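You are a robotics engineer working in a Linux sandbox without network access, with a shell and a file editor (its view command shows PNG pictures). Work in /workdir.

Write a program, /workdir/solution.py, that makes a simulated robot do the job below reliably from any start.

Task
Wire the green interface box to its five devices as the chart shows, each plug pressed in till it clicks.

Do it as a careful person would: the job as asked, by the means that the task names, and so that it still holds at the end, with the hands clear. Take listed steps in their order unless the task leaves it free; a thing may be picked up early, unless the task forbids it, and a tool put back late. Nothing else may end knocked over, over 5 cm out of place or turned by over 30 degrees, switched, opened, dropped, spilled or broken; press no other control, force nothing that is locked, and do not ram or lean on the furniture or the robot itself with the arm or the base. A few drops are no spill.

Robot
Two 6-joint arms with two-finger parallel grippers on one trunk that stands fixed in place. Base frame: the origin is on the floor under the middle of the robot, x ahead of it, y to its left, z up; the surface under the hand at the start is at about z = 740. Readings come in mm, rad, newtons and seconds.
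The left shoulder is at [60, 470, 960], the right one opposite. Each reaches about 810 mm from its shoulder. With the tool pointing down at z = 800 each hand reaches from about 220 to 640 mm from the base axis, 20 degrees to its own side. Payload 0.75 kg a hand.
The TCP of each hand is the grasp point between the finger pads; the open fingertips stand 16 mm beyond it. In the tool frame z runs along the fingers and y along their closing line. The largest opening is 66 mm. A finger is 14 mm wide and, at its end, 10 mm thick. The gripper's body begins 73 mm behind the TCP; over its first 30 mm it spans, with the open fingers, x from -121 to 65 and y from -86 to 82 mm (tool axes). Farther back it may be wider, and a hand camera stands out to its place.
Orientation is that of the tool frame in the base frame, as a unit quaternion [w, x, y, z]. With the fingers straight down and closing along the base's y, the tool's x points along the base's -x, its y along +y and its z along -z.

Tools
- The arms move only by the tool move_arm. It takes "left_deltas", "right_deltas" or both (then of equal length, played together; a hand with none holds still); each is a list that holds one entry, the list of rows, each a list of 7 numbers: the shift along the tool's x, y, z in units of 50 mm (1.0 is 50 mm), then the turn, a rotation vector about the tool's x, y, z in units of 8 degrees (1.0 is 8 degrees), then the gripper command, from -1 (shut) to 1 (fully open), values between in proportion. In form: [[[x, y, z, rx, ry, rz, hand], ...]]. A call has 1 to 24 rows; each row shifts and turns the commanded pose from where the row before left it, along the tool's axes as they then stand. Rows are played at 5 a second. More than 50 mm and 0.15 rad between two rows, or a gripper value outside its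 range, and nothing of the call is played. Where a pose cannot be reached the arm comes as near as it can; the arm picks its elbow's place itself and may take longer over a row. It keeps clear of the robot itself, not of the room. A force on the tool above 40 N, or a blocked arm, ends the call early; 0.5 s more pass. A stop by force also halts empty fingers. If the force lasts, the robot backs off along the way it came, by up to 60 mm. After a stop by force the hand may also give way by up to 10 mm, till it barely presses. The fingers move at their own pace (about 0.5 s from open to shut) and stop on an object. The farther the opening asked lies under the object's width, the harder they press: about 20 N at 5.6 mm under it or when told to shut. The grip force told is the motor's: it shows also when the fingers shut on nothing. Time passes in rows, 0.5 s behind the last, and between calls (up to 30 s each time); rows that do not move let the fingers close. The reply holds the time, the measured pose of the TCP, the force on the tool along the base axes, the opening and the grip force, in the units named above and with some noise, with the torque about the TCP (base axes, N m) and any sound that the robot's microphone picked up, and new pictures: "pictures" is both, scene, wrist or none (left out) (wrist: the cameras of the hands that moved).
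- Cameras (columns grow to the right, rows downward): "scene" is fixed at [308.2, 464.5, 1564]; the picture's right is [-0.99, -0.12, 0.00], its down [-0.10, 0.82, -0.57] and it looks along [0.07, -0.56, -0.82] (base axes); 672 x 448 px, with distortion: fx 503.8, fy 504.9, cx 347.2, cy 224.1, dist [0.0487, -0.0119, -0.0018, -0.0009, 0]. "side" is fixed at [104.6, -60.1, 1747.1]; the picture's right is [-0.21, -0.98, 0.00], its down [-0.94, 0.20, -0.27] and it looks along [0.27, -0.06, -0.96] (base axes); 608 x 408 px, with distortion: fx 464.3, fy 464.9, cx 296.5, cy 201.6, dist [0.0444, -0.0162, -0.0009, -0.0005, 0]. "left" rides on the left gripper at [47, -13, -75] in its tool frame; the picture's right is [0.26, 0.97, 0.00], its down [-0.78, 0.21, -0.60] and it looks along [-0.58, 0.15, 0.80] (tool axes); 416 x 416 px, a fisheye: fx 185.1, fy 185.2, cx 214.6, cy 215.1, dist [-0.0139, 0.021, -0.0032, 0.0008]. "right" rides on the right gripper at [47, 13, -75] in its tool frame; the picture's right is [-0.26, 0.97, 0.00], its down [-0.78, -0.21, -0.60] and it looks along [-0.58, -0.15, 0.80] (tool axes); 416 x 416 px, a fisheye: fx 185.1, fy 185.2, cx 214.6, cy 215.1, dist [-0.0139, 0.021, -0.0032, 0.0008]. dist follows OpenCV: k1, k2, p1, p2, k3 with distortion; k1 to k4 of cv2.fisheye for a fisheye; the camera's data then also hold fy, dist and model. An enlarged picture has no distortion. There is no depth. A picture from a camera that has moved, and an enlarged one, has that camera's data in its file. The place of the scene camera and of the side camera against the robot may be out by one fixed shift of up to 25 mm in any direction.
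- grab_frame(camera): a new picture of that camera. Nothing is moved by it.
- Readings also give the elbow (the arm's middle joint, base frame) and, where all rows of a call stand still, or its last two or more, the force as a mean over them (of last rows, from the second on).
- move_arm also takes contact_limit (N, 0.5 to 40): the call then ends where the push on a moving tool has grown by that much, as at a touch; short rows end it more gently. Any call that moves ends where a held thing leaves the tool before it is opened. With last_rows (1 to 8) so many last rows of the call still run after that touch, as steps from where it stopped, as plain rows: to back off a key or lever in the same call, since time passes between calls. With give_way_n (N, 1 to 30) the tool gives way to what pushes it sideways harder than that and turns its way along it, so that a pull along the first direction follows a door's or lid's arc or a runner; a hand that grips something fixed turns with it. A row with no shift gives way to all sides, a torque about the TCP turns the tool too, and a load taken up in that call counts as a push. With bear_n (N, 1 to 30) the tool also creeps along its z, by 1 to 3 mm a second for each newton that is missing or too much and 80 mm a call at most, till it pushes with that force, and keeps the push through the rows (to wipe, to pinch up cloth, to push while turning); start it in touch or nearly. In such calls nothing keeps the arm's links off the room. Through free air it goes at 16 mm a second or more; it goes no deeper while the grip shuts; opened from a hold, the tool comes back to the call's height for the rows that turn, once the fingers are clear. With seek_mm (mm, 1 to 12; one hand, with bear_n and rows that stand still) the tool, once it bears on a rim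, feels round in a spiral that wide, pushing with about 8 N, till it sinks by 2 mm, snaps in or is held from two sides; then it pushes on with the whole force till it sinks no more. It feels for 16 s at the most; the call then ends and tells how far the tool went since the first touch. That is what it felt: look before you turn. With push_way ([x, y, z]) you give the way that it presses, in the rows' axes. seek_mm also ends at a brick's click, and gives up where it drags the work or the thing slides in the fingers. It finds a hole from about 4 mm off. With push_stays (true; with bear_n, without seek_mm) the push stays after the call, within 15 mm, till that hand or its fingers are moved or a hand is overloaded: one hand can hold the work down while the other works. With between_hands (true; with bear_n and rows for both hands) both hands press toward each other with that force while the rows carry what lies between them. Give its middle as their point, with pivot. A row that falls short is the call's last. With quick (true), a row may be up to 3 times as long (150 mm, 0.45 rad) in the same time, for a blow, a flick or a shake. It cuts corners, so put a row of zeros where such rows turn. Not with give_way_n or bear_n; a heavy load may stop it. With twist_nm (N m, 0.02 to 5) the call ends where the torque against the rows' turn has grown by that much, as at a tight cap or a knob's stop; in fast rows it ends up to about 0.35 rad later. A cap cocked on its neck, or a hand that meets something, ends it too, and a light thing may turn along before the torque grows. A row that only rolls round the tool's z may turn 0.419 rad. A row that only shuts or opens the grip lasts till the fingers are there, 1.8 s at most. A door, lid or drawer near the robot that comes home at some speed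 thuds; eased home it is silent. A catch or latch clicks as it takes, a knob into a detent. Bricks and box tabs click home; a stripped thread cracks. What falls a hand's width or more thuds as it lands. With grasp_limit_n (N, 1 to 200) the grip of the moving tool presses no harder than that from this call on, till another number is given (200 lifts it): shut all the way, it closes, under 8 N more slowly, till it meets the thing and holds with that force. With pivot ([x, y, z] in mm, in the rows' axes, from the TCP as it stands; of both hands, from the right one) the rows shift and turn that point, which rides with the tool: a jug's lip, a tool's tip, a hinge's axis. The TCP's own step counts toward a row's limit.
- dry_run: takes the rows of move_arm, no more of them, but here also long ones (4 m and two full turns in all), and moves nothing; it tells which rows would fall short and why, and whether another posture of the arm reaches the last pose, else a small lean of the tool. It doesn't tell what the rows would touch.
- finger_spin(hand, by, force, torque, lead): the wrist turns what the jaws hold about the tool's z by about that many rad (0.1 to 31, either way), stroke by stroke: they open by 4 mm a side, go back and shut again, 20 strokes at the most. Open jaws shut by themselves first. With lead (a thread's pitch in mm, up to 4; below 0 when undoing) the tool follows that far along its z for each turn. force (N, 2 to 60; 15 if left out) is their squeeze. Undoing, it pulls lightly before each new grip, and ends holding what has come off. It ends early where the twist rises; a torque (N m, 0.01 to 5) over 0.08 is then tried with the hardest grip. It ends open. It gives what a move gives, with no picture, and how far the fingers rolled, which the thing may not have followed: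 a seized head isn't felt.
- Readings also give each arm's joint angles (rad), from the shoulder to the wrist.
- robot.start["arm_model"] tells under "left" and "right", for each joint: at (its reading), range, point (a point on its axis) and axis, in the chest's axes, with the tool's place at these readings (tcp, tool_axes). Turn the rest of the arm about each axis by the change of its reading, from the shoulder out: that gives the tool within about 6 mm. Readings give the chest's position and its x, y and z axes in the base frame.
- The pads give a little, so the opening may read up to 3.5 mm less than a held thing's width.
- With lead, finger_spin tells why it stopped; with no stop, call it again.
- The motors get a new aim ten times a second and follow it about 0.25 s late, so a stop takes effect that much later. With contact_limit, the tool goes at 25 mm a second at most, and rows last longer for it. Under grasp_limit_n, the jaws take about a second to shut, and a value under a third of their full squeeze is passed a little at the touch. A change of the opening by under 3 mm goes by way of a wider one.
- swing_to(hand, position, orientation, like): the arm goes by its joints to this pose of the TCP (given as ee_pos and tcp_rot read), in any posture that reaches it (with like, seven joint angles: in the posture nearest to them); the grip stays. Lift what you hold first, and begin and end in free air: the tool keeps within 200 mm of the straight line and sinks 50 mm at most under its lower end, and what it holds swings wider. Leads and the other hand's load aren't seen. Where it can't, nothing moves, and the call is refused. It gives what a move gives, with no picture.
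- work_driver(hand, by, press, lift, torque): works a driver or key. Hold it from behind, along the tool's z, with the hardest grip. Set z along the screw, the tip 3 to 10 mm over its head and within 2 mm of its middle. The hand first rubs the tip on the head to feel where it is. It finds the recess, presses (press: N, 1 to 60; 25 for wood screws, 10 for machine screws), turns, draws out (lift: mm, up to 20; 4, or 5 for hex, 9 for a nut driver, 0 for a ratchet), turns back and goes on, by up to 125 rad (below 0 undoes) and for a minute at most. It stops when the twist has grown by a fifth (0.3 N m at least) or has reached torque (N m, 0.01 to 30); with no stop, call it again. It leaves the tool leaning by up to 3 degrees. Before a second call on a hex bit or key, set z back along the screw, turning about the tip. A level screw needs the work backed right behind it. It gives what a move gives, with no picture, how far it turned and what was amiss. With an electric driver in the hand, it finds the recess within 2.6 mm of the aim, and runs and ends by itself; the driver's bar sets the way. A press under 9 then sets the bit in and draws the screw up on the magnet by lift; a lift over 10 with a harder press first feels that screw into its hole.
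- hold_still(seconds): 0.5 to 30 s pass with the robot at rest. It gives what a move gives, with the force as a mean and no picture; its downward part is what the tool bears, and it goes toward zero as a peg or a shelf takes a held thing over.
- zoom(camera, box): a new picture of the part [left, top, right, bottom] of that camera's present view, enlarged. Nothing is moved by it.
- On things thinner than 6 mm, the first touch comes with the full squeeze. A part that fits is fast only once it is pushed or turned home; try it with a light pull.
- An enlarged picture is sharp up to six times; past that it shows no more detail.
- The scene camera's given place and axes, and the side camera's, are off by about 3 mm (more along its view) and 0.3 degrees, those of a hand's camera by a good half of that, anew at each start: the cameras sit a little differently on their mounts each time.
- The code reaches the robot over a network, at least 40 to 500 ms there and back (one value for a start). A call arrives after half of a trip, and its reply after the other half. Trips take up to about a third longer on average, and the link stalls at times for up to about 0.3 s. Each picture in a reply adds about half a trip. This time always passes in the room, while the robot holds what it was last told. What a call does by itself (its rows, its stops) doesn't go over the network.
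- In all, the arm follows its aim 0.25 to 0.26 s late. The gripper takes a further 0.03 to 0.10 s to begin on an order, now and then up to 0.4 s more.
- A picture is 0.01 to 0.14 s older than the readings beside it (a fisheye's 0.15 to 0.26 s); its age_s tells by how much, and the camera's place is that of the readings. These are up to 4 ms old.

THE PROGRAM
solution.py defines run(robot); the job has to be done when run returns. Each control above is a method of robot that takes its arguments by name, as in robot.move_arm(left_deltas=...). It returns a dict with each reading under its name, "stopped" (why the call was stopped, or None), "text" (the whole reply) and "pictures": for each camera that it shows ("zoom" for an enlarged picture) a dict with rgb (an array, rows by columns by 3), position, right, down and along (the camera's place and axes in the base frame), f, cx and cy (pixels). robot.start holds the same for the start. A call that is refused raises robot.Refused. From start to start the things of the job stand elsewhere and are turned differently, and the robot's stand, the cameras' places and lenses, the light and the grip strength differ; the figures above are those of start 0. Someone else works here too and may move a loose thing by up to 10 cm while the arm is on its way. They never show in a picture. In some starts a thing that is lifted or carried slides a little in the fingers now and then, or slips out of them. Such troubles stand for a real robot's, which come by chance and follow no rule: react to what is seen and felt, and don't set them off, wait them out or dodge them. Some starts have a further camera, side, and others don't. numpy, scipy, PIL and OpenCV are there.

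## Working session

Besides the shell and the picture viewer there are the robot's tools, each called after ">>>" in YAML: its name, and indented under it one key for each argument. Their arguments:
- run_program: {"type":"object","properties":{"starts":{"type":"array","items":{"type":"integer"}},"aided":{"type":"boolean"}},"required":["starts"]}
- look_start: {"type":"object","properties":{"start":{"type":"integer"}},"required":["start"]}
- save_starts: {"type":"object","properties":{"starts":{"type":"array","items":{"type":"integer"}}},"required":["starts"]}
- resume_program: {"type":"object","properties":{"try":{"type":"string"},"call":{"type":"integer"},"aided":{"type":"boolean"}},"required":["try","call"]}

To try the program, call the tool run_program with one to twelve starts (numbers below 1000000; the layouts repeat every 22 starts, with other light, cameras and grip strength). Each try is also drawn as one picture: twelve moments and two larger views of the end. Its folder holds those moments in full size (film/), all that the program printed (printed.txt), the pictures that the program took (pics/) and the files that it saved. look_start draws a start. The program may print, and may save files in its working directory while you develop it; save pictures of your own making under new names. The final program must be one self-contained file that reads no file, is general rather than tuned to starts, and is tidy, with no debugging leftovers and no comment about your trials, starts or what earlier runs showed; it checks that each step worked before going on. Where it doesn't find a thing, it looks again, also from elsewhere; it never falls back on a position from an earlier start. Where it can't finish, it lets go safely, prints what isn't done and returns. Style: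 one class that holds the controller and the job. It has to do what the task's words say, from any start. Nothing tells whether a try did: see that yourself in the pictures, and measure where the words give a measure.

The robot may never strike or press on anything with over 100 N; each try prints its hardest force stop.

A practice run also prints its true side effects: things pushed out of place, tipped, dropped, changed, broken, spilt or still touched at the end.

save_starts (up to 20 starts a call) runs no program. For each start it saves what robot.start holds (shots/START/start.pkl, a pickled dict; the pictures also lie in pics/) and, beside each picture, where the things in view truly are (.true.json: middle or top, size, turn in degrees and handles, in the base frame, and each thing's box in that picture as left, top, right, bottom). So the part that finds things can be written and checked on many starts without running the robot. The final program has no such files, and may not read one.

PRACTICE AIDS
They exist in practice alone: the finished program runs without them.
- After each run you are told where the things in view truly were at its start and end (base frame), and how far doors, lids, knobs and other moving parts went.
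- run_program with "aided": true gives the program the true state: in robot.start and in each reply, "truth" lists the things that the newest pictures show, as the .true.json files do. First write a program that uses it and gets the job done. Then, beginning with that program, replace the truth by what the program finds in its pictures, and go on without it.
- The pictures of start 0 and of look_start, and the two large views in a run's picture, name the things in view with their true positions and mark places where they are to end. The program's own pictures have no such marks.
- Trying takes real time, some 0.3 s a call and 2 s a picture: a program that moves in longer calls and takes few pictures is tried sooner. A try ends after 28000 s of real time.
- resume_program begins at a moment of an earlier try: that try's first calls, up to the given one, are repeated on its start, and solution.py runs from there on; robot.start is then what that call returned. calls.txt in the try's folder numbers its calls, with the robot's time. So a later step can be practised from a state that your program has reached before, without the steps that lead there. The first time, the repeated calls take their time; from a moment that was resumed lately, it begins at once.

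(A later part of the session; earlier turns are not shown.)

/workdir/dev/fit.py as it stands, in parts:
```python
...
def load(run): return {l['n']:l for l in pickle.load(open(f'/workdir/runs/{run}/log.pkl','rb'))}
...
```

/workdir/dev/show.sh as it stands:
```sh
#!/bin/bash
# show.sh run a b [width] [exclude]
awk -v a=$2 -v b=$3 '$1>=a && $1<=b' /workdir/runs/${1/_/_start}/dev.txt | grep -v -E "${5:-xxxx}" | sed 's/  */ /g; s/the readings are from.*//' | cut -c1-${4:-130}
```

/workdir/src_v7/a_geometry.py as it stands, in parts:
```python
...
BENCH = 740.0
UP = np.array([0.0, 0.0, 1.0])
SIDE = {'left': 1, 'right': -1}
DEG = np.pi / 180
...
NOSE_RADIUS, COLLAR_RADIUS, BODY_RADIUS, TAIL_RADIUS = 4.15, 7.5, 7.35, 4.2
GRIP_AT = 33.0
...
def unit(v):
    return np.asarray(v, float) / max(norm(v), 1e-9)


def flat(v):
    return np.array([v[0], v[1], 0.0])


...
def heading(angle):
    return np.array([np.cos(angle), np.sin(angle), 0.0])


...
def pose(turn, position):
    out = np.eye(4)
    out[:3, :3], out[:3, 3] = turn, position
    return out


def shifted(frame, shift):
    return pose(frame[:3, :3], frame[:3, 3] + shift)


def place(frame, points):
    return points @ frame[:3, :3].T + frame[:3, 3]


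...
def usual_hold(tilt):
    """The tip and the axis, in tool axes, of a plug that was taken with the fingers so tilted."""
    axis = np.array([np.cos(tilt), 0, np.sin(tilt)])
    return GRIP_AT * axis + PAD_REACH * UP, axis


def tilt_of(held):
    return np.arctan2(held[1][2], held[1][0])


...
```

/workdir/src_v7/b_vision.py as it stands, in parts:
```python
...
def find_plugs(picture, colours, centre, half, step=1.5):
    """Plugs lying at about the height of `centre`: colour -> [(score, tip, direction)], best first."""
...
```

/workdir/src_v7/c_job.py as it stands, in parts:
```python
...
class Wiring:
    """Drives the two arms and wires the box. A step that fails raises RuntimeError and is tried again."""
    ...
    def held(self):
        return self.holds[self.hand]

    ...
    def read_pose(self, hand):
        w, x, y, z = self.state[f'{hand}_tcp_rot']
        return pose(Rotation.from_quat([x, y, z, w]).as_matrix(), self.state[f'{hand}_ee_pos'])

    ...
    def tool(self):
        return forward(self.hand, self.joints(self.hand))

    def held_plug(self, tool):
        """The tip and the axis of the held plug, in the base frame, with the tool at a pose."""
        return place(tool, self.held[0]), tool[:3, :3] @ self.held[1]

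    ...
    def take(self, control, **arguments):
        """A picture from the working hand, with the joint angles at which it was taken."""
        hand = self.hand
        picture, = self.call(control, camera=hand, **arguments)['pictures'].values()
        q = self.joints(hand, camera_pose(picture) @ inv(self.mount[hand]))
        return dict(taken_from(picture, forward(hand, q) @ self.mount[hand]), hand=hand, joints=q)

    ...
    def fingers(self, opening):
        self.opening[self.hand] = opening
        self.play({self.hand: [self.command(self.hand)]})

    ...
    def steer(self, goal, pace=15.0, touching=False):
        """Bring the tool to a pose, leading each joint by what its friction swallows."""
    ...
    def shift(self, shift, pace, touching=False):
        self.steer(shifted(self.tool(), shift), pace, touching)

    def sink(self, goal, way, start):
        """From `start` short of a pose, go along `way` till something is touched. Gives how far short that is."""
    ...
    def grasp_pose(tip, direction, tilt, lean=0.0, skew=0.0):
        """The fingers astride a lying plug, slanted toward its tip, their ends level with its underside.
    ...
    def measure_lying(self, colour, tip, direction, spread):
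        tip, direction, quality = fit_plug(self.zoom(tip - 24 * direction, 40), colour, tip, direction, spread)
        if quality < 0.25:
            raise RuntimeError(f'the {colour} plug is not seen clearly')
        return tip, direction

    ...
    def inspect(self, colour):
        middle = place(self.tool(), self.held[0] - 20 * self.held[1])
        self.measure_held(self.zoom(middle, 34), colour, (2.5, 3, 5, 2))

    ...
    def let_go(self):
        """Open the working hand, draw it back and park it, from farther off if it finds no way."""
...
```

View /workdir/out/a.png

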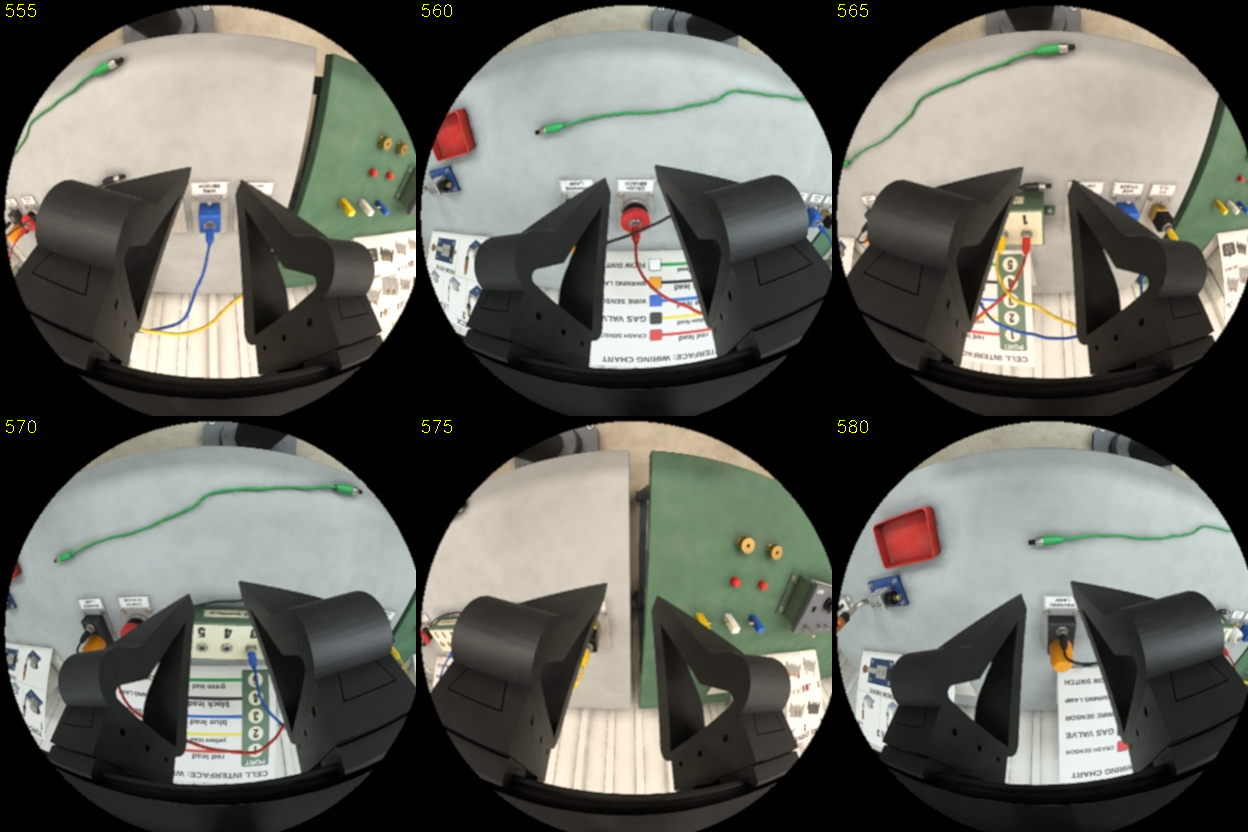

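View /workdir/runs/031_start147/film/07_777s.png

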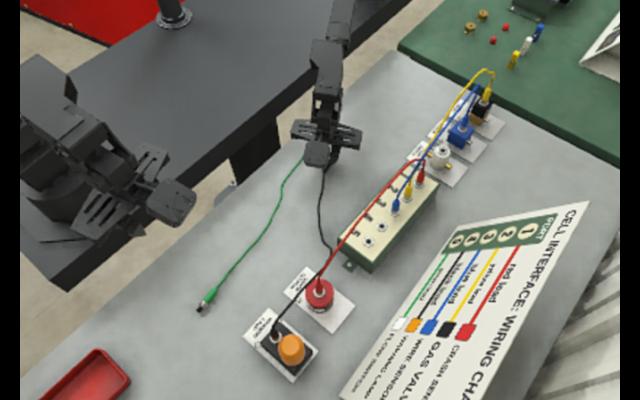

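```bash
cd /workdir/dev; cat t15.py; python3 t15.py 02 032 2>&1 | cut -c1-170 | tail -70
```

```text
# where a laid plug was put and where it was next picked
import glob,re,sys,numpy as np
for d in sorted(sum((glob.glob(f'/workdir/runs/{a}*') for a in sys.argv[1:]),[])):
    L=open(d+'/dev.txt').read().split('\n')
    for i,l in enumerate(L):
        if ' LAY ' in l:
            j=next((k for k in range(i,len(L)) if 'SANK' in L[k]),None)
            if j is None: continue
            mv=[x for x in L[i:j] if ' move ' in x]
            col=l.split()[3]
            nx=next((x for x in L[j:] if ' PICK ' in x and col in x),'')
            print(d[-11:],l.split()[0],l.split()[2],col,re.search(r'p (\[.*?\])',mv[-1])[1] if mv else '', '->',' '.join(nx.split()[2:8]).split('cost')[0])
024_start44 578 left black [ 368.3 -116.   770.9] -> right black [335. -96.9] 135 
025_start66 550 left black [ 368.6 -120.1  759.8] -> right black [ 333.5 -107.3] 135
025_start68 554 left black [ 367.9 -117.   758.1] -> right black [ 332.2 -103.6] 142
025_start69 614 left black [363.1 -20.9 760.6] -> right black [329. 2.3] 135 
025_start71 313 left black [353.5 -41.9 763.1] -> right black [339.6 -21.3] 112 
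025_start71 671 right blue [ 309.7 -168.2  758.4] -> right blue [ 281.2 -217.1] -128
025_start75 286 left green [268.5  58.8 764.3] -> left green [215.1 94.3] 112 
025_start75 510 left black [280.4 -92.5 768.6] -> right black [263.2 -67.3] 128 
025_start77 561 left black [355.4 -68.4 757.4] -> right black [324.5 -50. ] 135
025_start78 469 left black [348.1 210.4 756.7] -> left black [356.5 254.8] 90 
025_start78 485 right black [ 336.7 -280.9  758.7] -> left black [356.5 254.8] 90 
025_start78 660 left black [350.6 217.  758.1] -> left black [359.5 257.4] 90 
025_start78 675 right black [ 335.6 -279.2  759.2] -> left black [359.5 257.4] 90 
025_start78 736 left black [356.5 219.2 757. ] -> left black [364. 259.5] 90 
025_start78 752 right black [ 333.7 -275.5  758.6] -> left black [364. 259.5] 90 
025_start78 810 left black [361.  220.8 758.4] -> left black [368.5 262.4] 90 
025_start78 826 right black [ 332.6 -271.2  759. ] -> left black [368.5 262.4] 90 
025_start78 886 left black [365.2 225.9 756.7] -> left black [373. 266.7] 90 
025_start78 902 right black [ 332.3 -268.   759.2] -> left black [373. 266.7] 90 
025_start78 961 left black [367.9 231.  756.9] -> left black [377.5 271.3] 90 
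025_start78 977 right black [ 332.8 -261.1  759. ] -> left black [377.5 271.3] 90 
025_start78 1035 left black [372.2 234.6 756.8] -> left black [380.5 276.4] 90 
025_start78 1052 right black [ 333.  -257.2  758.7] -> left black [380.5 276.4] 90 
025_start78 1111 left black [372.3 239.3 757.3] -> left black [380.5 278.7] 90 
025_start78 1127 right black [ 332.2 -254.9  759.1] -> left black [380.5 278.7] 90 
026_start71 344 left black [368.6 -55.8 760.8] -> right black [357.1 -32. ] 105
026_start78 601 left black [350.3 -25.8 754.5] -> right black [318.5 -6.1] 135 
026_start81 483 left black [347.5 -53.3 764.4] -> right black [323.2 -32.5] 128 
026_start85 576 right yellow [357.1 109.1 766.2] -> left yellow [332. 84.3] -135 
026_start86 585 left black [363.1 -25.3 760.1] -> right black [330.5 0.7] 135 
026_start93 311 left black [340.1 -84.5 762.6] -> right black [330.6 -58. ] 112
026_start97 451 left black [289.6 -85.1 760.7] -> right black [270.7 -56.6] 128 
027_start97 277 left green [219.4 134.4 762.1] -> right green [ 239.5 -369.7] -90
027_start97 442 left green [261.6  59.4 760.1] -> left green [260.5 107.8] 90 
027_start97 719 left black [287.6 -84.9 760.6] -> right black [271.2 -54.9] 120 
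28_start110 592 left black [ 382.9 -114.5  766.1] -> right black [347. -97.9] 135 
28_start112 644 left black [ 349.9 -114.2  757.5] -> right black [315.5 -95.3] 135 
28_start113 558 left black [349.4 -26.7 759.6] -> right black [317. -5.9] 135 
28_start115 429 left black [368.  -54.1 760. ] -> right black [351.6 -28.8] 112 
28_start119 246 left green [217.  137.9 759.3] -> left green [222.6 179.7] 112 
28_start119 260 right green [ 255.1 -343.3  761.1] -> left green [222.6 179.7] 112 
28_start119 513 left black [284.9 -82.8 760.1] -> right black [278.1 -43.5] 112 
28_start121 571 left black [372.6 -51.9 757.5] -> right black [345.7 -31.8] 128 
start185227 416 left black [286.9 -85.1 764.5] -> right black [279.7 -38.7] 128 
start248143 133 right green [ 238.7 -450.6  759.6] -> right green [ 229.3 -486.6] -98
start248143 147 left green [214.6  32.8 761.1] -> right green [ 229.3 -486.6] -98
start248143 456 left black [367.2 -52.1 759.2] -> right black [355.6 -27.6] 105 
start390288 509 right black [ 347.8 -207.5  761.7] -> left black [440.8 277.3] 120 
_start63815 474 left black [350.3 -53.2 761.8] -> right black [475. 43.6] 90 
_start63815 573 right black [475.   14.4 762. ] -> right black [475. 41.8] 90 
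start693346 597 left black [375.4   6.  759.7] -> right black [347.2 30.5] 128 
start920091 563 left black [429.3   0.8 758. ] -> right black [407.1 33.7] 112 
start957701 615 right yellow [354.1 112.7 754.7] -> left yellow [327.5 92.5] -135 
32_start147 475 left black [350.9 -59.1 760.9] -> right black [318.5 -37.3] 135 
```

```bash
cd /workdir; cat > solution.py <<'E'
import numpy as np, cv2
def run(robot):
    n=[0]
    def snap(tag):
        for cam in ('scene','left'):
            p,=robot.grab_frame(camera=cam)['pictures'].values()
            cv2.imwrite(f'rel_{n[0]}_{cam}.png',p['rgb'][:,:,::-1])
        n[0]+=1
    def mv(rows):
        r=robot.move_arm(left_deltas=[rows]); print(r['left_ee_pos'],r['left_gripper_width'],r['left_contact_force'],r['stopped'],[l for l in r['text'].splitlines() if 'heard' in l])
    print(robot.start['left_ee_pos'],robot.start['left_tcp_rot'],robot.start['left_gripper_width'])
    snap('before')
    g=27/33-1
    mv([[0,0,0,0,0,0,g]]*3); snap('open')
    mv([[0,0,-0.15,0,0,0,g]]*2+[[0,0,0,0,0,0,g]]*2); snap('15')
    mv([[0,0,-0.15,0,0,0,g]]*2+[[0,0,0,0,0,0,g]]*2); snap('30')
    mv([[0,0,-0.36,0,0,0,g]]*6+[[0,0,0,0,0,0,g]]*2); snap('110')
    robot.hold_still(seconds=3); snap('later')
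E
dev/show.sh 029_63815 470 500 150 'miss|fit_'
```

```text
470 move r p [ 495.5 -403.2 818.4] F [5, 3, -7] w 27.5
471 move r p [ 431.8 -375. 888.3] F [5, 3, -4] w 27.5
472 swin r p [ 317.4 -440.4 987.4] F [1, 1, -3] w 27.5
473 SEATED warning lamp bias [array([ 0.7, -0.6, -0. ])]
474 move l p [350. -52.6 784.8] F [3, -6, -1] w 13.9
474 LAY left black {}
475 move l p [349.6 -52.3 783.6] F [-2, 5, 2] w 13.9
476 move l p [348.8 -52.2 771. ] F [0, -1, 3] w 13.9
477 move l p [348.6 -51.1 766. ] F [-10, 15, 4] w 13.9
478 move l p [350.4 -52.6 763.9] F [-10, 17, 3] w 13.9
479 move l p [350.9 -53.3 763. ] F [-7, 10, 4] w 13.9
480 move l p [350.3 -53.1 761.8] F [-9, 15, 5] w 13.9
481 move l p [350.3 -53.1 761.7] F [-8, 15, 7] w 13.9
482 move l p [350.3 -53.2 761.8] F [-2, 2, -1] w 13.9
482 SANK 5.5
483 move l p [349.5 -52.3 761.9] F [-4, 9, 0] w 27.3
484 move l p [347.8 -48.7 788.2] F [9, -16, -4] w 27.3
485 move l p [344.6 -41.6 897.7] F [-1, 0, -6] w 27.3
486 swin l p [322.1 438.8 992.5] F [7, -1, 3] w 27.3
487 CONNECT t=805
488 swin l p [368.4 210.8 957.5] F [-8, 7, -2] w 27.3
490 find_plugs #135 bla19(291,365,-38) bla17(514,225,-90) bla17(277,50,-52) gre73(262,78,98)
491 swin l p [322.6 440. 992.9] F [8, -3, 1] w 27.3
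493 swin r p [ 367. -317.8 958.7] F [-6, -4, -1] w 27.5
495 find_plugs #136 bla21(539,-356,-83) bla19(539,-266,82) gre82(383,-479,-83)
496 swin r p [ 322. -439.5 992.8] F [6, 2, 1] w 27.5
498 swin l p [370.3 39.8 954.4] F [-9, 14, -3] w 27.3
500 find_plugs #137 bla59(475,44,90) bla31(566,-5,-15) bla24(472,39,165) bla23(529,286,-150) gre83(261,81,98)
500 LEAD black
500 PICK right black [475. 43.6] 90 cost 2.9 [0.8 0.6 1.4 0.2 0.6 2.5]
```

>>> resume_program:
  try: "031_start147"
  call: 547

```text
start 147: the program ran to its end; ended at 795 s after 17 calls; force stops 0; side effects: none; picture: runs/033_start147/film.png
truly, at the start (base frame, mm): yellow lead middle [364.0, 1.0, 743.0]; yellow plug middle [359.0, 261.0, 747.0], turned -179.0 degrees; yellow plug middle [370.0, -258.0, 747.0], turned 3.0 degrees; blue lead middle [444.0, -66.0, 743.0]; blue plug middle [441.0, 194.0, 747.0], turned 2.0 degrees; blue plug middle [448.0, -325.0, 747.0], turned 2.0 degrees; green lead middle [325.0, -193.0, 743.0]; green plug middle [261.0, 57.0, 747.0], turned 8.0 degrees; green plug middle [379.0, -444.0, 747.0], turned 9.0 degrees; red lead middle [397.0, -74.0, 743.0]; red plug middle [391.0, 185.0, 747.0], turned 10.0 degrees; red plug middle [404.0, -334.0, 747.0], turned 2.0 degrees; black lead middle [303.0, -37.0, 745.0]; black plug middle [267.0, 217.0, 747.0], turned -160.0 degrees; black plug middle [309.0, -295.0, 747.0], turned 5.0 degrees
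truly, at the end (base frame, mm): yellow lead middle [693.0, 49.0, 817.0]; yellow plug middle [918.0, 70.0, 747.0], turned -94.0 degrees; yellow plug middle [553.0, -36.0, 814.0], turned -164.0 degrees; blue lead middle [627.0, 49.0, 811.0]; blue plug middle [566.0, 245.0, 752.0], turned -144.0 degrees; blue plug middle [553.0, -80.0, 814.0], turned -175.0 degrees; green lead middle [324.0, -193.0, 744.0]; green plug middle [259.0, 57.0, 748.0], turned 8.0 degrees; green plug middle [378.0, -446.0, 748.0], turned -174.0 degrees; red lead middle [584.0, -155.0, 915.0]; red plug middle [554.0, 8.0, 814.0], turned -12.0 degrees; red plug middle [544.0, -305.0, 806.0], turned 164.0 degrees; black lead middle [505.0, -218.0, 793.0]; black plug middle [488.0, 28.0, 748.0], turned 0.0 degrees; black plug middle [535.0, -415.0, 791.0], turned -129.0 degrees; red scrap tray middle [344.0, -690.0, 754.0], turned -90.0 degrees
[348.5, -50.7, 761.7] [0.035, 0.518, 0.854, -0.033] 13.6
[347.7, -50.8, 761.9] 27.3 [1.4, -4.3, 0.2] None []
[348.3, -48.7, 770.3] 27.3 [6.5, -12.8, -4.5] None []
[348.5, -48.5, 786.0] 27.3 [10.5, -17.7, -4.4] None []
[342.8, -36.5, 889.6] 27.3 [-1.4, 1.3, -4.4] None []
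```

```bash
cd /workdir/runs/033_start147; python3 - <<'E'
import cv2,numpy as np
top=[cv2.resize(cv2.imread(f'rel_{i}_left.png'),(312,312)) for i in (0,1,2,4)]
im=cv2.imread('rel_0_scene.png'); print(im.shape)
bot=[cv2.imread(f'rel_{i}_scene.png') for i in (0,1,2,4)]
bot=[cv2.resize(b,(624,416)) for b in bot]
cv2.imwrite('/workdir/out/a.png',np.vstack([np.hstack(top),np.hstack(bot[:2]),np.hstack(bot[2:])]))
E
```

```text
(448, 672, 3)
```

View /workdir/out/a.png

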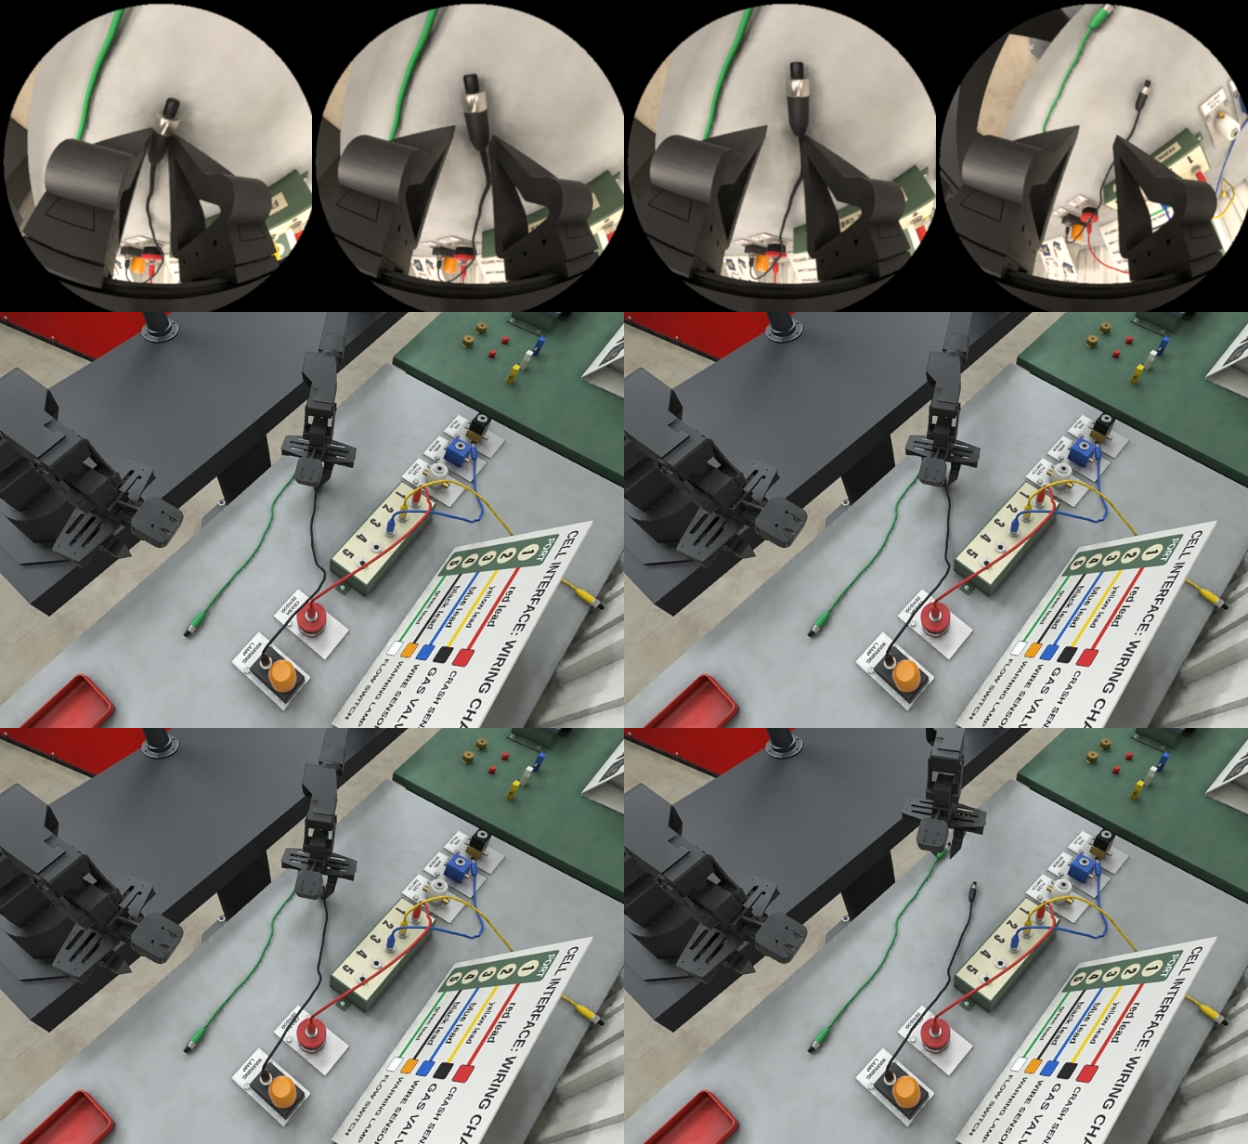

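```bash
cd /workdir; cat > dev/exp_lay.py <<'E'

import pickle as _pk
np.set_printoptions(precision=0, suppress=True, linewidth=200)
def run(robot):
    w = Wiring.__new__(Wiring); w.__dict__.update(_pk.load(open('/workdir/runs/032_start147/state_390.pkl', 'rb')))
    w.robot = robot; w.state = robot.start; w.hand = 'left'; w.parked = {'right'}; w.opening['left'] = 0
    w.aim = {h: w.read_pose(h) for h in SIDE}; w.lag['left'] = np.zeros(6)
    w.holds['left'] = usual_hold(-9 * DEG); w.plugged['warning lamp'] = 'black'
    out = []
    def watch(tag):
        r = robot.grab_frame(camera='scene')
        t = [x for x in r['truth'] if 'black plug' in str(x.get('name', x))] if isinstance(r['truth'], list) else r['truth']
        out.append(tag + ' ' + ' '.join(str(np.array(x['middle'])[:2]) + str(round(x.get('turn', x.get('turned', 0)))) for x in t))
    try:
        w.shift(25 * UP, pace=8); w.inspect('black')
        lamp = w.sockets['warning lamp']; d = heading(AZ * DEG); spot = flat(lamp) + DIST * d + (BENCH + BODY_RADIUS) * UP
        d = heading((AZ + TURN) * DEG); tip = spot + GRIP_AT * d
        axes = w.grasp_pose(tip, d, tilt_of(w.held))[:3, :3]; tool = pose(axes, tip - axes @ w.held[0])
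        w.steer(shifted(tool, 25 * UP)); w.sink(shifted(tool, -3 * UP), -UP, 15); watch('down')
        w.fingers(27); watch('open'); w.let_go(); watch('gone')
        for i in range(3): robot.hold_still(seconds=4); watch('+4')
    finally: print('; '.join(out))
E
cat > dev/exp.sh <<'E'
#!/bin/bash
cd /workdir; cat src/a_geometry.py src/b_vision.py src/c_job.py > solution.py; echo "$2" >> solution.py; cat dev/$1 >> solution.py; python3 -m py_compile solution.py
E
chmod +x dev/exp.sh; dev/exp.sh exp_lay.py "DIST, AZ, TURN = 450, 117, 0"; python3 -c "
import json,glob
f=glob.glob('shots/*/pics/*scene*.true.json')[0]; d=json.load(open(f)); print(type(d), str(d)[:500])"
```

```text
<class 'dict'> {'time_s': 0.0, 'things': [{'name': 'yellow lead', 'centre': [374.0, -95.0, 743.0], 'corners': [[363.0, 139.0, 747.0], [386.0, -330.0, 747.0], [386.0, -330.0, 747.0], [363.0, 139.0, 747.0]], 'top_z': 748.0, 'box': [282, 144, 357, 340]}, {'name': 'yellow plug', 'centre': [361.0, 164.0, 747.0], 'size': [15.0, 15.0, 53.0], 'yaw': -177.0, 'tilt': 90, 'foot_top_z': [740.0, 755.0], 'box': [353, 128, 363, 146]}, {'name': 'yellow plug', 'centre': [388.0, -355.0, 747.0], 'size': [15.0, 15.0, 53.0], 'yaw'
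```

```bash
cd /workdir; python3 - <<'E'
s=open('dev/exp_lay.py').read()
a=s.index("        t = [x for"); b=s.index("    try:")
s=s[:a]+"""        t = r['truth']; t = t['things'] if isinstance(t, dict) and 'things' in t else t
        t = [x for x in t if x['name'] == 'black plug']
        out.append(tag + ' ' + ' '.join(f"({x['centre'][0]:.0f},{x['centre'][1]:.0f}) {x['yaw']:.0f}" for x in t))
"""+s[b:]
open('dev/exp_lay.py','w').write(s)
E
dev/exp.sh exp_lay.py "DIST, AZ, TURN = 450, 117, 0"
```

```text
(no output)
```

>>> resume_program:
  try: "031_start147"
  call: 547
  aided: true

```text
start 147: the program ran to its end; ended at 829 s after 30 calls; force stops 0; side effects: none; picture: runs/034_start147/film.png
truly, at the start (base frame, mm): yellow lead middle [364.0, 1.0, 743.0]; yellow plug middle [359.0, 261.0, 747.0], turned -179.0 degrees; yellow plug middle [370.0, -258.0, 747.0], turned 3.0 degrees; blue lead middle [444.0, -66.0, 743.0]; blue plug middle [441.0, 194.0, 747.0], turned 2.0 degrees; blue plug middle [448.0, -325.0, 747.0], turned 2.0 degrees; green lead middle [325.0, -193.0, 743.0]; green plug middle [261.0, 57.0, 747.0], turned 8.0 degrees; green plug middle [379.0, -444.0, 747.0], turned 9.0 degrees; red lead middle [397.0, -74.0, 743.0]; red plug middle [391.0, 185.0, 747.0], turned 10.0 degrees; red plug middle [404.0, -334.0, 747.0], turned 2.0 degrees; black lead middle [303.0, -37.0, 745.0]; black plug middle [267.0, 217.0, 747.0], turned -160.0 degrees; black plug middle [309.0, -295.0, 747.0], turned 5.0 degrees
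truly, at the end (base frame, mm): yellow lead middle [693.0, 49.0, 817.0]; yellow plug middle [918.0, 70.0, 747.0], turned -94.0 degrees; yellow plug middle [553.0, -36.0, 814.0], turned -164.0 degrees; blue lead middle [627.0, 49.0, 811.0]; blue plug middle [566.0, 245.0, 752.0], turned -144.0 degrees; blue plug middle [553.0, -80.0, 814.0], turned -175.0 degrees; green lead middle [324.0, -193.0, 744.0]; green plug middle [259.0, 57.0, 748.0], turned 8.0 degrees; green plug middle [378.0, -446.0, 748.0], turned -174.0 degrees; red lead middle [584.0, -155.0, 915.0]; red plug middle [554.0, 8.0, 814.0], turned -12.0 degrees; red plug middle [544.0, -305.0, 806.0], turned 164.0 degrees; black lead middle [453.0, -231.0, 791.0]; black plug middle [322.0, -19.0, 747.0], turned 33.0 degrees; black plug middle [535.0, -415.0, 791.0], turned -129.0 degrees; thumb nut middle [359.0, 565.0, 749.0], turned -90.0 degrees
down (325,-13) 31 (535,-415) -129; open (322,-19) 33 (535,-415) -129; gone (322,-19) 33 (535,-415) -129; +4 (322,-19) 33 (535,-415) -129; +4 (322,-19) 33 (535,-415) -129; +4 (322,-19) 33 (535,-415) -129
```

```bash
cd /workdir; dev/exp.sh exp_lay.py "DIST, AZ, TURN = 409, 117, 0"
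```

```text
(no output)
```

>>> resume_program:
  try: "031_start147"
  call: 547
  aided: true

```text
start 147: the program ran to its end; ended at 825 s after 28 calls; force stops 0; side effects: none; picture: runs/035_start147/film.png
truly, at the start (base frame, mm): yellow lead middle [364.0, 1.0, 743.0]; yellow plug middle [359.0, 261.0, 747.0], turned -179.0 degrees; yellow plug middle [370.0, -258.0, 747.0], turned 3.0 degrees; blue lead middle [444.0, -66.0, 743.0]; blue plug middle [441.0, 194.0, 747.0], turned 2.0 degrees; blue plug middle [448.0, -325.0, 747.0], turned 2.0 degrees; green lead middle [325.0, -193.0, 743.0]; green plug middle [261.0, 57.0, 747.0], turned 8.0 degrees; green plug middle [379.0, -444.0, 747.0], turned 9.0 degrees; red lead middle [397.0, -74.0, 743.0]; red plug middle [391.0, 185.0, 747.0], turned 10.0 degrees; red plug middle [404.0, -334.0, 747.0], turned 2.0 degrees; black lead middle [303.0, -37.0, 745.0]; black plug middle [267.0, 217.0, 747.0], turned -160.0 degrees; black plug middle [309.0, -295.0, 747.0], turned 5.0 degrees
truly, at the end (base frame, mm): yellow lead middle [693.0, 49.0, 817.0]; yellow plug middle [918.0, 70.0, 747.0], turned -94.0 degrees; yellow plug middle [553.0, -36.0, 814.0], turned -164.0 degrees; blue lead middle [627.0, 49.0, 811.0]; blue plug middle [566.0, 245.0, 752.0], turned -144.0 degrees; blue plug middle [553.0, -80.0, 814.0], turned -175.0 degrees; green lead middle [324.0, -193.0, 744.0]; green plug middle [259.0, 57.0, 748.0], turned 8.0 degrees; green plug middle [378.0, -446.0, 748.0], turned -174.0 degrees; red lead middle [584.0, -155.0, 915.0]; red plug middle [554.0, 8.0, 814.0], turned -12.0 degrees; red plug middle [544.0, -305.0, 806.0], turned 164.0 degrees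; black lead middle [483.0, -239.0, 794.0]; black plug middle [340.0, -48.0, 747.0], turned 39.0 degrees; black plug middle [535.0, -415.0, 791.0], turned -129.0 degrees; thumb nut middle [359.0, 565.0, 749.0], turned -90.0 degrees
down (344,-49) 34 (535,-415) -129; open (340,-48) 39 (535,-415) -129; gone (340,-48) 39 (535,-415) -129; +4 (340,-48) 39 (535,-415) -129; +4 (340,-48) 39 (535,-415) -129; +4 (340,-48) 39 (535,-415) -129
```

```bash
cd /workdir; dev/exp.sh exp_lay.py "DIST, AZ, TURN = 432, 110, 0"
```

```text
(no output)
```

>>> resume_program:
  try: "031_start147"
  call: 547
  aided: true

```text
start 147: the program ran to its end; ended at 826 s after 28 calls; force stops 0; side effects: none; picture: runs/036_start147/film.png
truly, at the start (base frame, mm): yellow lead middle [364.0, 1.0, 743.0]; yellow plug middle [359.0, 261.0, 747.0], turned -179.0 degrees; yellow plug middle [370.0, -258.0, 747.0], turned 3.0 degrees; blue lead middle [444.0, -66.0, 743.0]; blue plug middle [441.0, 194.0, 747.0], turned 2.0 degrees; blue plug middle [448.0, -325.0, 747.0], turned 2.0 degrees; green lead middle [325.0, -193.0, 743.0]; green plug middle [261.0, 57.0, 747.0], turned 8.0 degrees; green plug middle [379.0, -444.0, 747.0], turned 9.0 degrees; red lead middle [397.0, -74.0, 743.0]; red plug middle [391.0, 185.0, 747.0], turned 10.0 degrees; red plug middle [404.0, -334.0, 747.0], turned 2.0 degrees; black lead middle [303.0, -37.0, 745.0]; black plug middle [267.0, 217.0, 747.0], turned -160.0 degrees; black plug middle [309.0, -295.0, 747.0], turned 5.0 degrees
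truly, at the end (base frame, mm): yellow lead middle [693.0, 49.0, 817.0]; yellow plug middle [918.0, 70.0, 747.0], turned -94.0 degrees; yellow plug middle [553.0, -36.0, 814.0], turned -164.0 degrees; blue lead middle [627.0, 49.0, 811.0]; blue plug middle [566.0, 245.0, 752.0], turned -144.0 degrees; blue plug middle [553.0, -80.0, 814.0], turned -175.0 degrees; green lead middle [324.0, -193.0, 744.0]; green plug middle [259.0, 57.0, 748.0], turned 8.0 degrees; green plug middle [378.0, -446.0, 748.0], turned -174.0 degrees; red lead middle [584.0, -155.0, 915.0]; red plug middle [554.0, 8.0, 814.0], turned -12.0 degrees; red plug middle [544.0, -305.0, 806.0], turned 164.0 degrees; black lead middle [482.0, -230.0, 795.0]; black plug middle [378.0, -9.0, 747.0], turned 22.0 degrees; black plug middle [535.0, -415.0, 791.0], turned -129.0 degrees; thumb nut middle [359.0, 565.0, 749.0], turned -90.0 degrees
down (382,-7) 28 (535,-415) -129; open (378,-9) 22 (535,-415) -129; gone (378,-9) 22 (535,-415) -129; +4 (378,-9) 22 (535,-415) -129; +4 (378,-9) 22 (535,-415) -129; +4 (378,-9) 22 (535,-415) -129
```

```bash
cd /workdir; dev/exp.sh exp_lay.py "DIST, AZ, TURN = 460, 110, 0"
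```

```text
(no output)
```

>>> resume_program:
  try: "031_start147"
  call: 547
  aided: true

```text
start 147: the program ran to its end; ended at 825 s after 27 calls; force stops 0; side effects: none; picture: runs/037_start147/film.png
truly, at the start (base frame, mm): yellow lead middle [364.0, 1.0, 743.0]; yellow plug middle [359.0, 261.0, 747.0], turned -179.0 degrees; yellow plug middle [370.0, -258.0, 747.0], turned 3.0 degrees; blue lead middle [444.0, -66.0, 743.0]; blue plug middle [441.0, 194.0, 747.0], turned 2.0 degrees; blue plug middle [448.0, -325.0, 747.0], turned 2.0 degrees; green lead middle [325.0, -193.0, 743.0]; green plug middle [261.0, 57.0, 747.0], turned 8.0 degrees; green plug middle [379.0, -444.0, 747.0], turned 9.0 degrees; red lead middle [397.0, -74.0, 743.0]; red plug middle [391.0, 185.0, 747.0], turned 10.0 degrees; red plug middle [404.0, -334.0, 747.0], turned 2.0 degrees; black lead middle [303.0, -37.0, 745.0]; black plug middle [267.0, 217.0, 747.0], turned -160.0 degrees; black plug middle [309.0, -295.0, 747.0], turned 5.0 degrees
truly, at the end (base frame, mm): yellow lead middle [693.0, 49.0, 817.0]; yellow plug middle [918.0, 70.0, 747.0], turned -94.0 degrees; yellow plug middle [553.0, -36.0, 814.0], turned -164.0 degrees; blue lead middle [627.0, 49.0, 811.0]; blue plug middle [566.0, 245.0, 752.0], turned -144.0 degrees; blue plug middle [553.0, -80.0, 814.0], turned -175.0 degrees; green lead middle [324.0, -193.0, 744.0]; green plug middle [259.0, 57.0, 748.0], turned 8.0 degrees; green plug middle [378.0, -446.0, 748.0], turned -174.0 degrees; red lead middle [584.0, -155.0, 915.0]; red plug middle [554.0, 8.0, 814.0], turned -12.0 degrees; red plug middle [544.0, -305.0, 806.0], turned 164.0 degrees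; black lead middle [476.0, -223.0, 789.0]; black plug middle [376.0, 4.0, 748.0], turned 24.0 degrees; black plug middle [535.0, -415.0, 791.0], turned -129.0 degrees; thumb nut middle [359.0, 565.0, 749.0], turned -90.0 degrees
down (374,20) 33 (535,-415) -129; open (376,4) 24 (535,-415) -129; gone (376,4) 24 (535,-415) -129; +4 (376,4) 24 (535,-415) -129; +4 (376,4) 24 (535,-415) -129; +4 (376,4) 24 (535,-415) -129
```

```bash
cd /workdir; python3 - <<'E'
s=open('dev/exp_lay.py').read()
s=s.replace("""{x['yaw']:.0f}" for x in t))""","""z{x['centre'][2]:.0f} y{x['yaw']:.0f} t{x['tilt']}" for x in t if x['centre'][1] > -300))""")
a=s.index("        w.shift(25"); b=s.index("    finally")
open('dev/exp_lay.py','w').write(s)
s=s[:a]+"""        watch('down'); w.inspect('black'); tip, ax = w.held_plug(w.tool())
        out.append(f"held {w.held[0]} {tilt_of(w.held)/DEG:.0f} tip {tip} az {np.arctan2(ax[1],ax[0])/DEG:.0f} pitch {np.arcsin(ax[2])/DEG:.0f} ytilt {np.arcsin(w.tool()[2,1])/DEG:.0f}")
        w.fingers(27); watch('open'); robot.hold_still(seconds=4); watch('+4')
        back = -w.tool()[:3, 2]
        for i in range(4): w.shift(8 * back, pace=8); watch('up')
        for i in range(6): robot.hold_still(seconds=0.5); watch('+')
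"""+s[b:]
open('dev/exp_lay2.py','w').write(s)
E
dev/exp.sh exp_lay2.py ""
```

```text
(no output)
```

>>> resume_program:
  try: "031_start147"
  call: 547
  aided: true

```text
start 147: the program ran to its end; ended at 804 s after 26 calls; force stops 0; side effects: none; picture: runs/038_start147/film.png
truly, at the start (base frame, mm): yellow lead middle [364.0, 1.0, 743.0]; yellow plug middle [359.0, 261.0, 747.0], turned -179.0 degrees; yellow plug middle [370.0, -258.0, 747.0], turned 3.0 degrees; blue lead middle [444.0, -66.0, 743.0]; blue plug middle [441.0, 194.0, 747.0], turned 2.0 degrees; blue plug middle [448.0, -325.0, 747.0], turned 2.0 degrees; green lead middle [325.0, -193.0, 743.0]; green plug middle [261.0, 57.0, 747.0], turned 8.0 degrees; green plug middle [379.0, -444.0, 747.0], turned 9.0 degrees; red lead middle [397.0, -74.0, 743.0]; red plug middle [391.0, 185.0, 747.0], turned 10.0 degrees; red plug middle [404.0, -334.0, 747.0], turned 2.0 degrees; black lead middle [303.0, -37.0, 745.0]; black plug middle [267.0, 217.0, 747.0], turned -160.0 degrees; black plug middle [309.0, -295.0, 747.0], turned 5.0 degrees
truly, at the end (base frame, mm): yellow lead middle [693.0, 49.0, 817.0]; yellow plug middle [918.0, 70.0, 747.0], turned -94.0 degrees; yellow plug middle [553.0, -36.0, 814.0], turned -164.0 degrees; blue lead middle [627.0, 49.0, 811.0]; blue plug middle [566.0, 245.0, 752.0], turned -144.0 degrees; blue plug middle [553.0, -80.0, 814.0], turned -175.0 degrees; green lead middle [324.0, -193.0, 744.0]; green plug middle [259.0, 57.0, 748.0], turned 8.0 degrees; green plug middle [378.0, -446.0, 748.0], turned -174.0 degrees; red lead middle [584.0, -155.0, 915.0]; red plug middle [554.0, 8.0, 814.0], turned -12.0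 degrees; red plug middle [544.0, -305.0, 806.0], turned 164.0 degrees; black lead middle [481.0, -239.0, 794.0]; black plug middle [340.0, -46.0, 747.0], turned 38.0 degrees; black plug middle [535.0, -415.0, 791.0], turned -129.0 degrees; red scrap tray middle [344.0, -690.0, 754.0], turned -90.0 degrees
down (344,-48) z749 y63 t93; held [34. -1.  7.] -9 tip [335. -26. 751.] az 116 pitch 2 ytilt -1; open (340,-46) z747 y38 t90; +4 (340,-46) z747 y38 t90; up (340,-46) z747 y38 t90; up (340,-46) z747 y38 t90; up (340,-46) z747 y38 t90; up (340,-46) z747 y38 t90; + (340,-46) z747 y38 t90; + (340,-46) z747 y38 t90; + (340,-46) z747 y38 t90; + (340,-46) z747 y38 t90; + (340,-46) z747 y38 t90; + (340,-46) z747 y38 t90
```

```bash
cd /workdir/runs/033_start147; python3 - <<'E'
import cv2,numpy as np
top=[cv2.resize(cv2.imread(f'rel_{i}_left.png')[30:300,130:330],None,fx=1.25,fy=1.25,interpolation=cv2.INTER_CUBIC) for i in range(5)]
bot=[cv2.resize(cv2.imread(f'rel_{i}_scene.png')[110:380,260:460],None,fx=1.25,fy=1.25,interpolation=cv2.INTER_CUBIC) for i in range(1,6)]
cv2.imwrite('/workdir/out/a.png',np.vstack([np.hstack(top),np.hstack(bot)]))
E
cat calls.txt | tail -18 | tr '\n' ';'; echo; tail -26 ../038_start147/calls.txt | tr '\n' ';'
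```

```text
547 779.7 s move_arm;548 779.9 s grab_frame;549 780.3 s grab_frame;550 782.5 s move_arm;551 782.7 s grab_frame;552 783.0 s grab_frame;553 784.7 s move_arm;554 784.9 s grab_frame;555 785.2 s grab_frame;556 786.8 s move_arm;557 787.0 s grab_frame;558 787.3 s grab_frame;559 789.7 s move_arm;560 789.9 s grab_frame;561 790.3 s grab_frame;562 794.1 s hold_still;563 794.2 s grab_frame;564 794.6 s grab_frame;
548 779.9 s grab_frame;549 780.2 s zoom;550 782.7 s move_arm;551 782.9 s grab_frame;552 787.7 s hold_still;553 787.9 s grab_frame;554 789.5 s move_arm;555 789.7 s grab_frame;556 791.4 s move_arm;557 791.6 s grab_frame;558 793.2 s move_arm;559 793.4 s grab_frame;560 795.0 s move_arm;561 795.2 s grab_frame;562 796.5 s hold_still;563 796.7 s grab_frame;564 798.0 s hold_still;565 798.2 s grab_frame;566 799.5 s hold_still;567 799.7 s grab_frame;568 801.0 s hold_still;569 801.2 s grab_frame;570 802.5 s hold_still;571 802.7 s grab_frame;572 804.0 s hold_still;573 804.2 s grab_frame;
```

View /workdir/out/a.png

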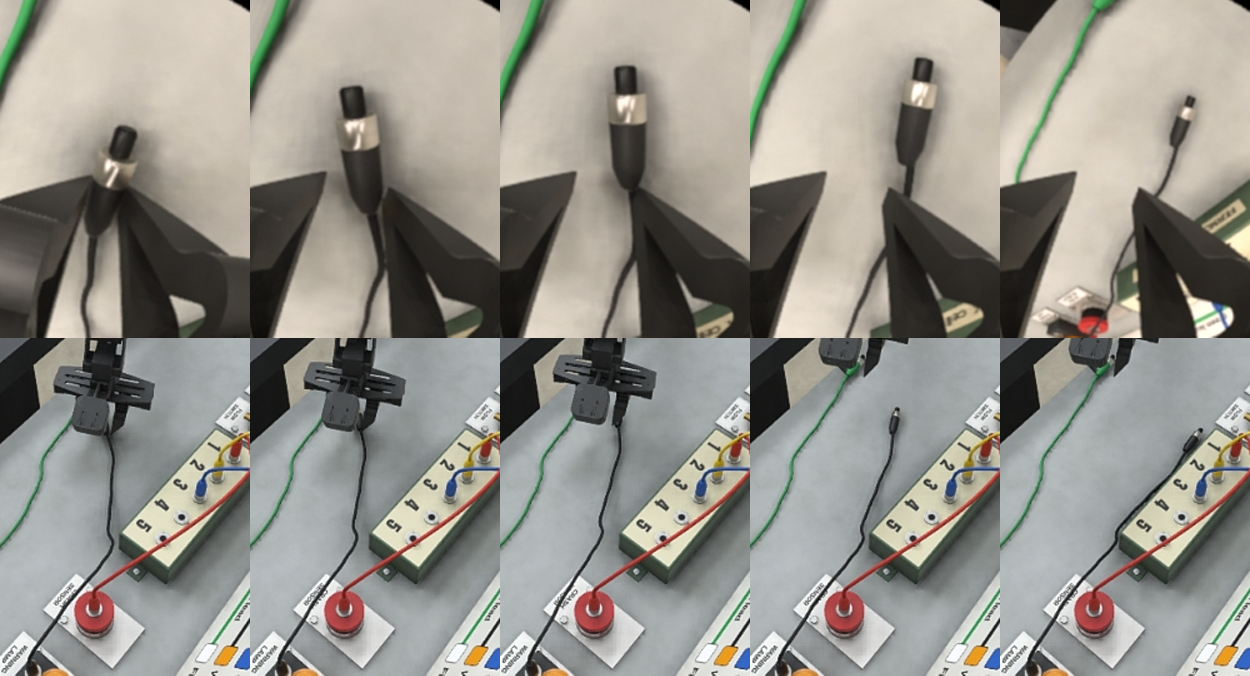

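```bash
cd /workdir; cp runs/033_start147/solution.py dev/exp_rel.py; cp dev/exp_rel.py solution.py
```

```text
(no output)
```

>>> resume_program:
  try: "031_start147"
  call: 547

```text
start 147: the program ran to its end; ended at 795 s after 17 calls; force stops 0; side effects: none; picture: runs/039_start147/film.png
truly, at the start (base frame, mm): yellow lead middle [364.0, 1.0, 743.0]; yellow plug middle [359.0, 261.0, 747.0], turned -179.0 degrees; yellow plug middle [370.0, -258.0, 747.0], turned 3.0 degrees; blue lead middle [444.0, -66.0, 743.0]; blue plug middle [441.0, 194.0, 747.0], turned 2.0 degrees; blue plug middle [448.0, -325.0, 747.0], turned 2.0 degrees; green lead middle [325.0, -193.0, 743.0]; green plug middle [261.0, 57.0, 747.0], turned 8.0 degrees; green plug middle [379.0, -444.0, 747.0], turned 9.0 degrees; red lead middle [397.0, -74.0, 743.0]; red plug middle [391.0, 185.0, 747.0], turned 10.0 degrees; red plug middle [404.0, -334.0, 747.0], turned 2.0 degrees; black lead middle [303.0, -37.0, 745.0]; black plug middle [267.0, 217.0, 747.0], turned -160.0 degrees; black plug middle [309.0, -295.0, 747.0], turned 5.0 degrees
truly, at the end (base frame, mm): yellow lead middle [693.0, 49.0, 817.0]; yellow plug middle [918.0, 70.0, 747.0], turned -94.0 degrees; yellow plug middle [553.0, -36.0, 814.0], turned -164.0 degrees; blue lead middle [627.0, 49.0, 811.0]; blue plug middle [566.0, 245.0, 752.0], turned -144.0 degrees; blue plug middle [553.0, -80.0, 814.0], turned -175.0 degrees; green lead middle [324.0, -193.0, 744.0]; green plug middle [259.0, 57.0, 748.0], turned 8.0 degrees; green plug middle [378.0, -446.0, 748.0], turned -174.0 degrees; red lead middle [584.0, -155.0, 915.0]; red plug middle [554.0, 8.0, 814.0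], turned -12.0 degrees; red plug middle [544.0, -305.0, 806.0], turned 164.0 degrees; black lead middle [470.0, -230.0, 793.0]; black plug middle [334.0, -27.0, 747.0], turned 42.0 degrees; black plug middle [535.0, -415.0, 791.0], turned -129.0 degrees; red scrap tray middle [344.0, -690.0, 754.0], turned -90.0 degrees
[348.5, -50.7, 761.7] [0.035, 0.518, 0.854, -0.033] 13.6
[347.7, -50.8, 761.9] 27.3 [1.3, -4.3, 0.2] None []
[348.3, -48.7, 770.0] 27.3 [6.8, -13.4, -4.5] None []
[348.6, -48.7, 785.7] 27.3 [10.6, -17.9, -4.4] None []
[342.9, -36.6, 889.0] 27.3 [0.2, -1.6, -4.1] None []
```

```bash
cd /workdir; cat > dev/exp_lay3.py <<'E'

import pickle as _pk
np.set_printoptions(precision=0, suppress=True, linewidth=200)
def run(robot):
    w = Wiring.__new__(Wiring); w.__dict__.update(_pk.load(open('/workdir/runs/032_start147/state_390.pkl', 'rb')))
    w.robot = robot; w.state = robot.start; w.hand = 'left'; w.parked = {'right'}; w.opening['left'] = 0
    w.aim = {h: w.read_pose(h) for h in SIDE}; w.lag['left'] = np.zeros(6)
    w.holds['left'] = usual_hold(-9 * DEG); w.plugged['warning lamp'] = 'black'
    out = []
    try:
        for dist, az in TRIALS:
            w.shift(30 * UP, pace=8); w.inspect('black')
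            lamp = w.sockets['warning lamp']; d = heading(az * DEG); spot = flat(lamp) + dist * d + (BENCH + BODY_RADIUS) * UP
            tip = spot + GRIP_AT * d
            axes = w.grasp_pose(tip, d, tilt_of(w.held))[:3, :3]; tool = pose(axes, tip - axes @ w.held[0])
            w.steer(shifted(tool, 25 * UP)); w.sink(shifted(tool, -3 * UP), -UP, 15)
            t0, d0 = w.held_plug(w.tool())
            w.fingers(27); w.shift(45 * UP, pace=8); robot.hold_still(seconds=3)
            near = find_plugs(w.take('grab_frame'), ['black'], t0 - GRIP_AT * d0, (120, 120), 1.2)['black']
            tip, d = w.measure_lying('black', *near[0][1:], (2.5, 10, 5, 4))
            m = (tip - GRIP_AT * d) - (t0 - GRIP_AT * d0)
            out.append(f'{dist}/{az}: {m @ d0:.0f},{np.cross(d0, m)[2]:.0f},{np.arcsin(np.cross(d0, d)[2]) / DEG:.0f}')
            for back in (25,):
                goal = w.grasp_pose(tip, d, -9 * DEG); w.steer(shifted(goal, -back * goal[:3, 2]))
                tip, d = w.measure_lying('black', tip, d, (2, 4, 3, 2))
            goal = w.grasp_pose(tip, d, -9 * DEG); w.sink(goal, goal[:3, 2], 12); tool = w.tool(); w.fingers(0)
            w.holds['left'] = (place(inv(tool), tip) * [1, 0, 1], unit(tool[:3, :3].T @ d * [1, 0, 1]))
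    except Exception as e: out.append(repr(e))
    print('; '.join(out))
E
dev/exp.sh exp_lay3.py "TRIALS = [(d, a) for a in (117, 112, 122, 117) for d in (445, 430, 460, 410, 385)]"
```

```text
(no output)
```

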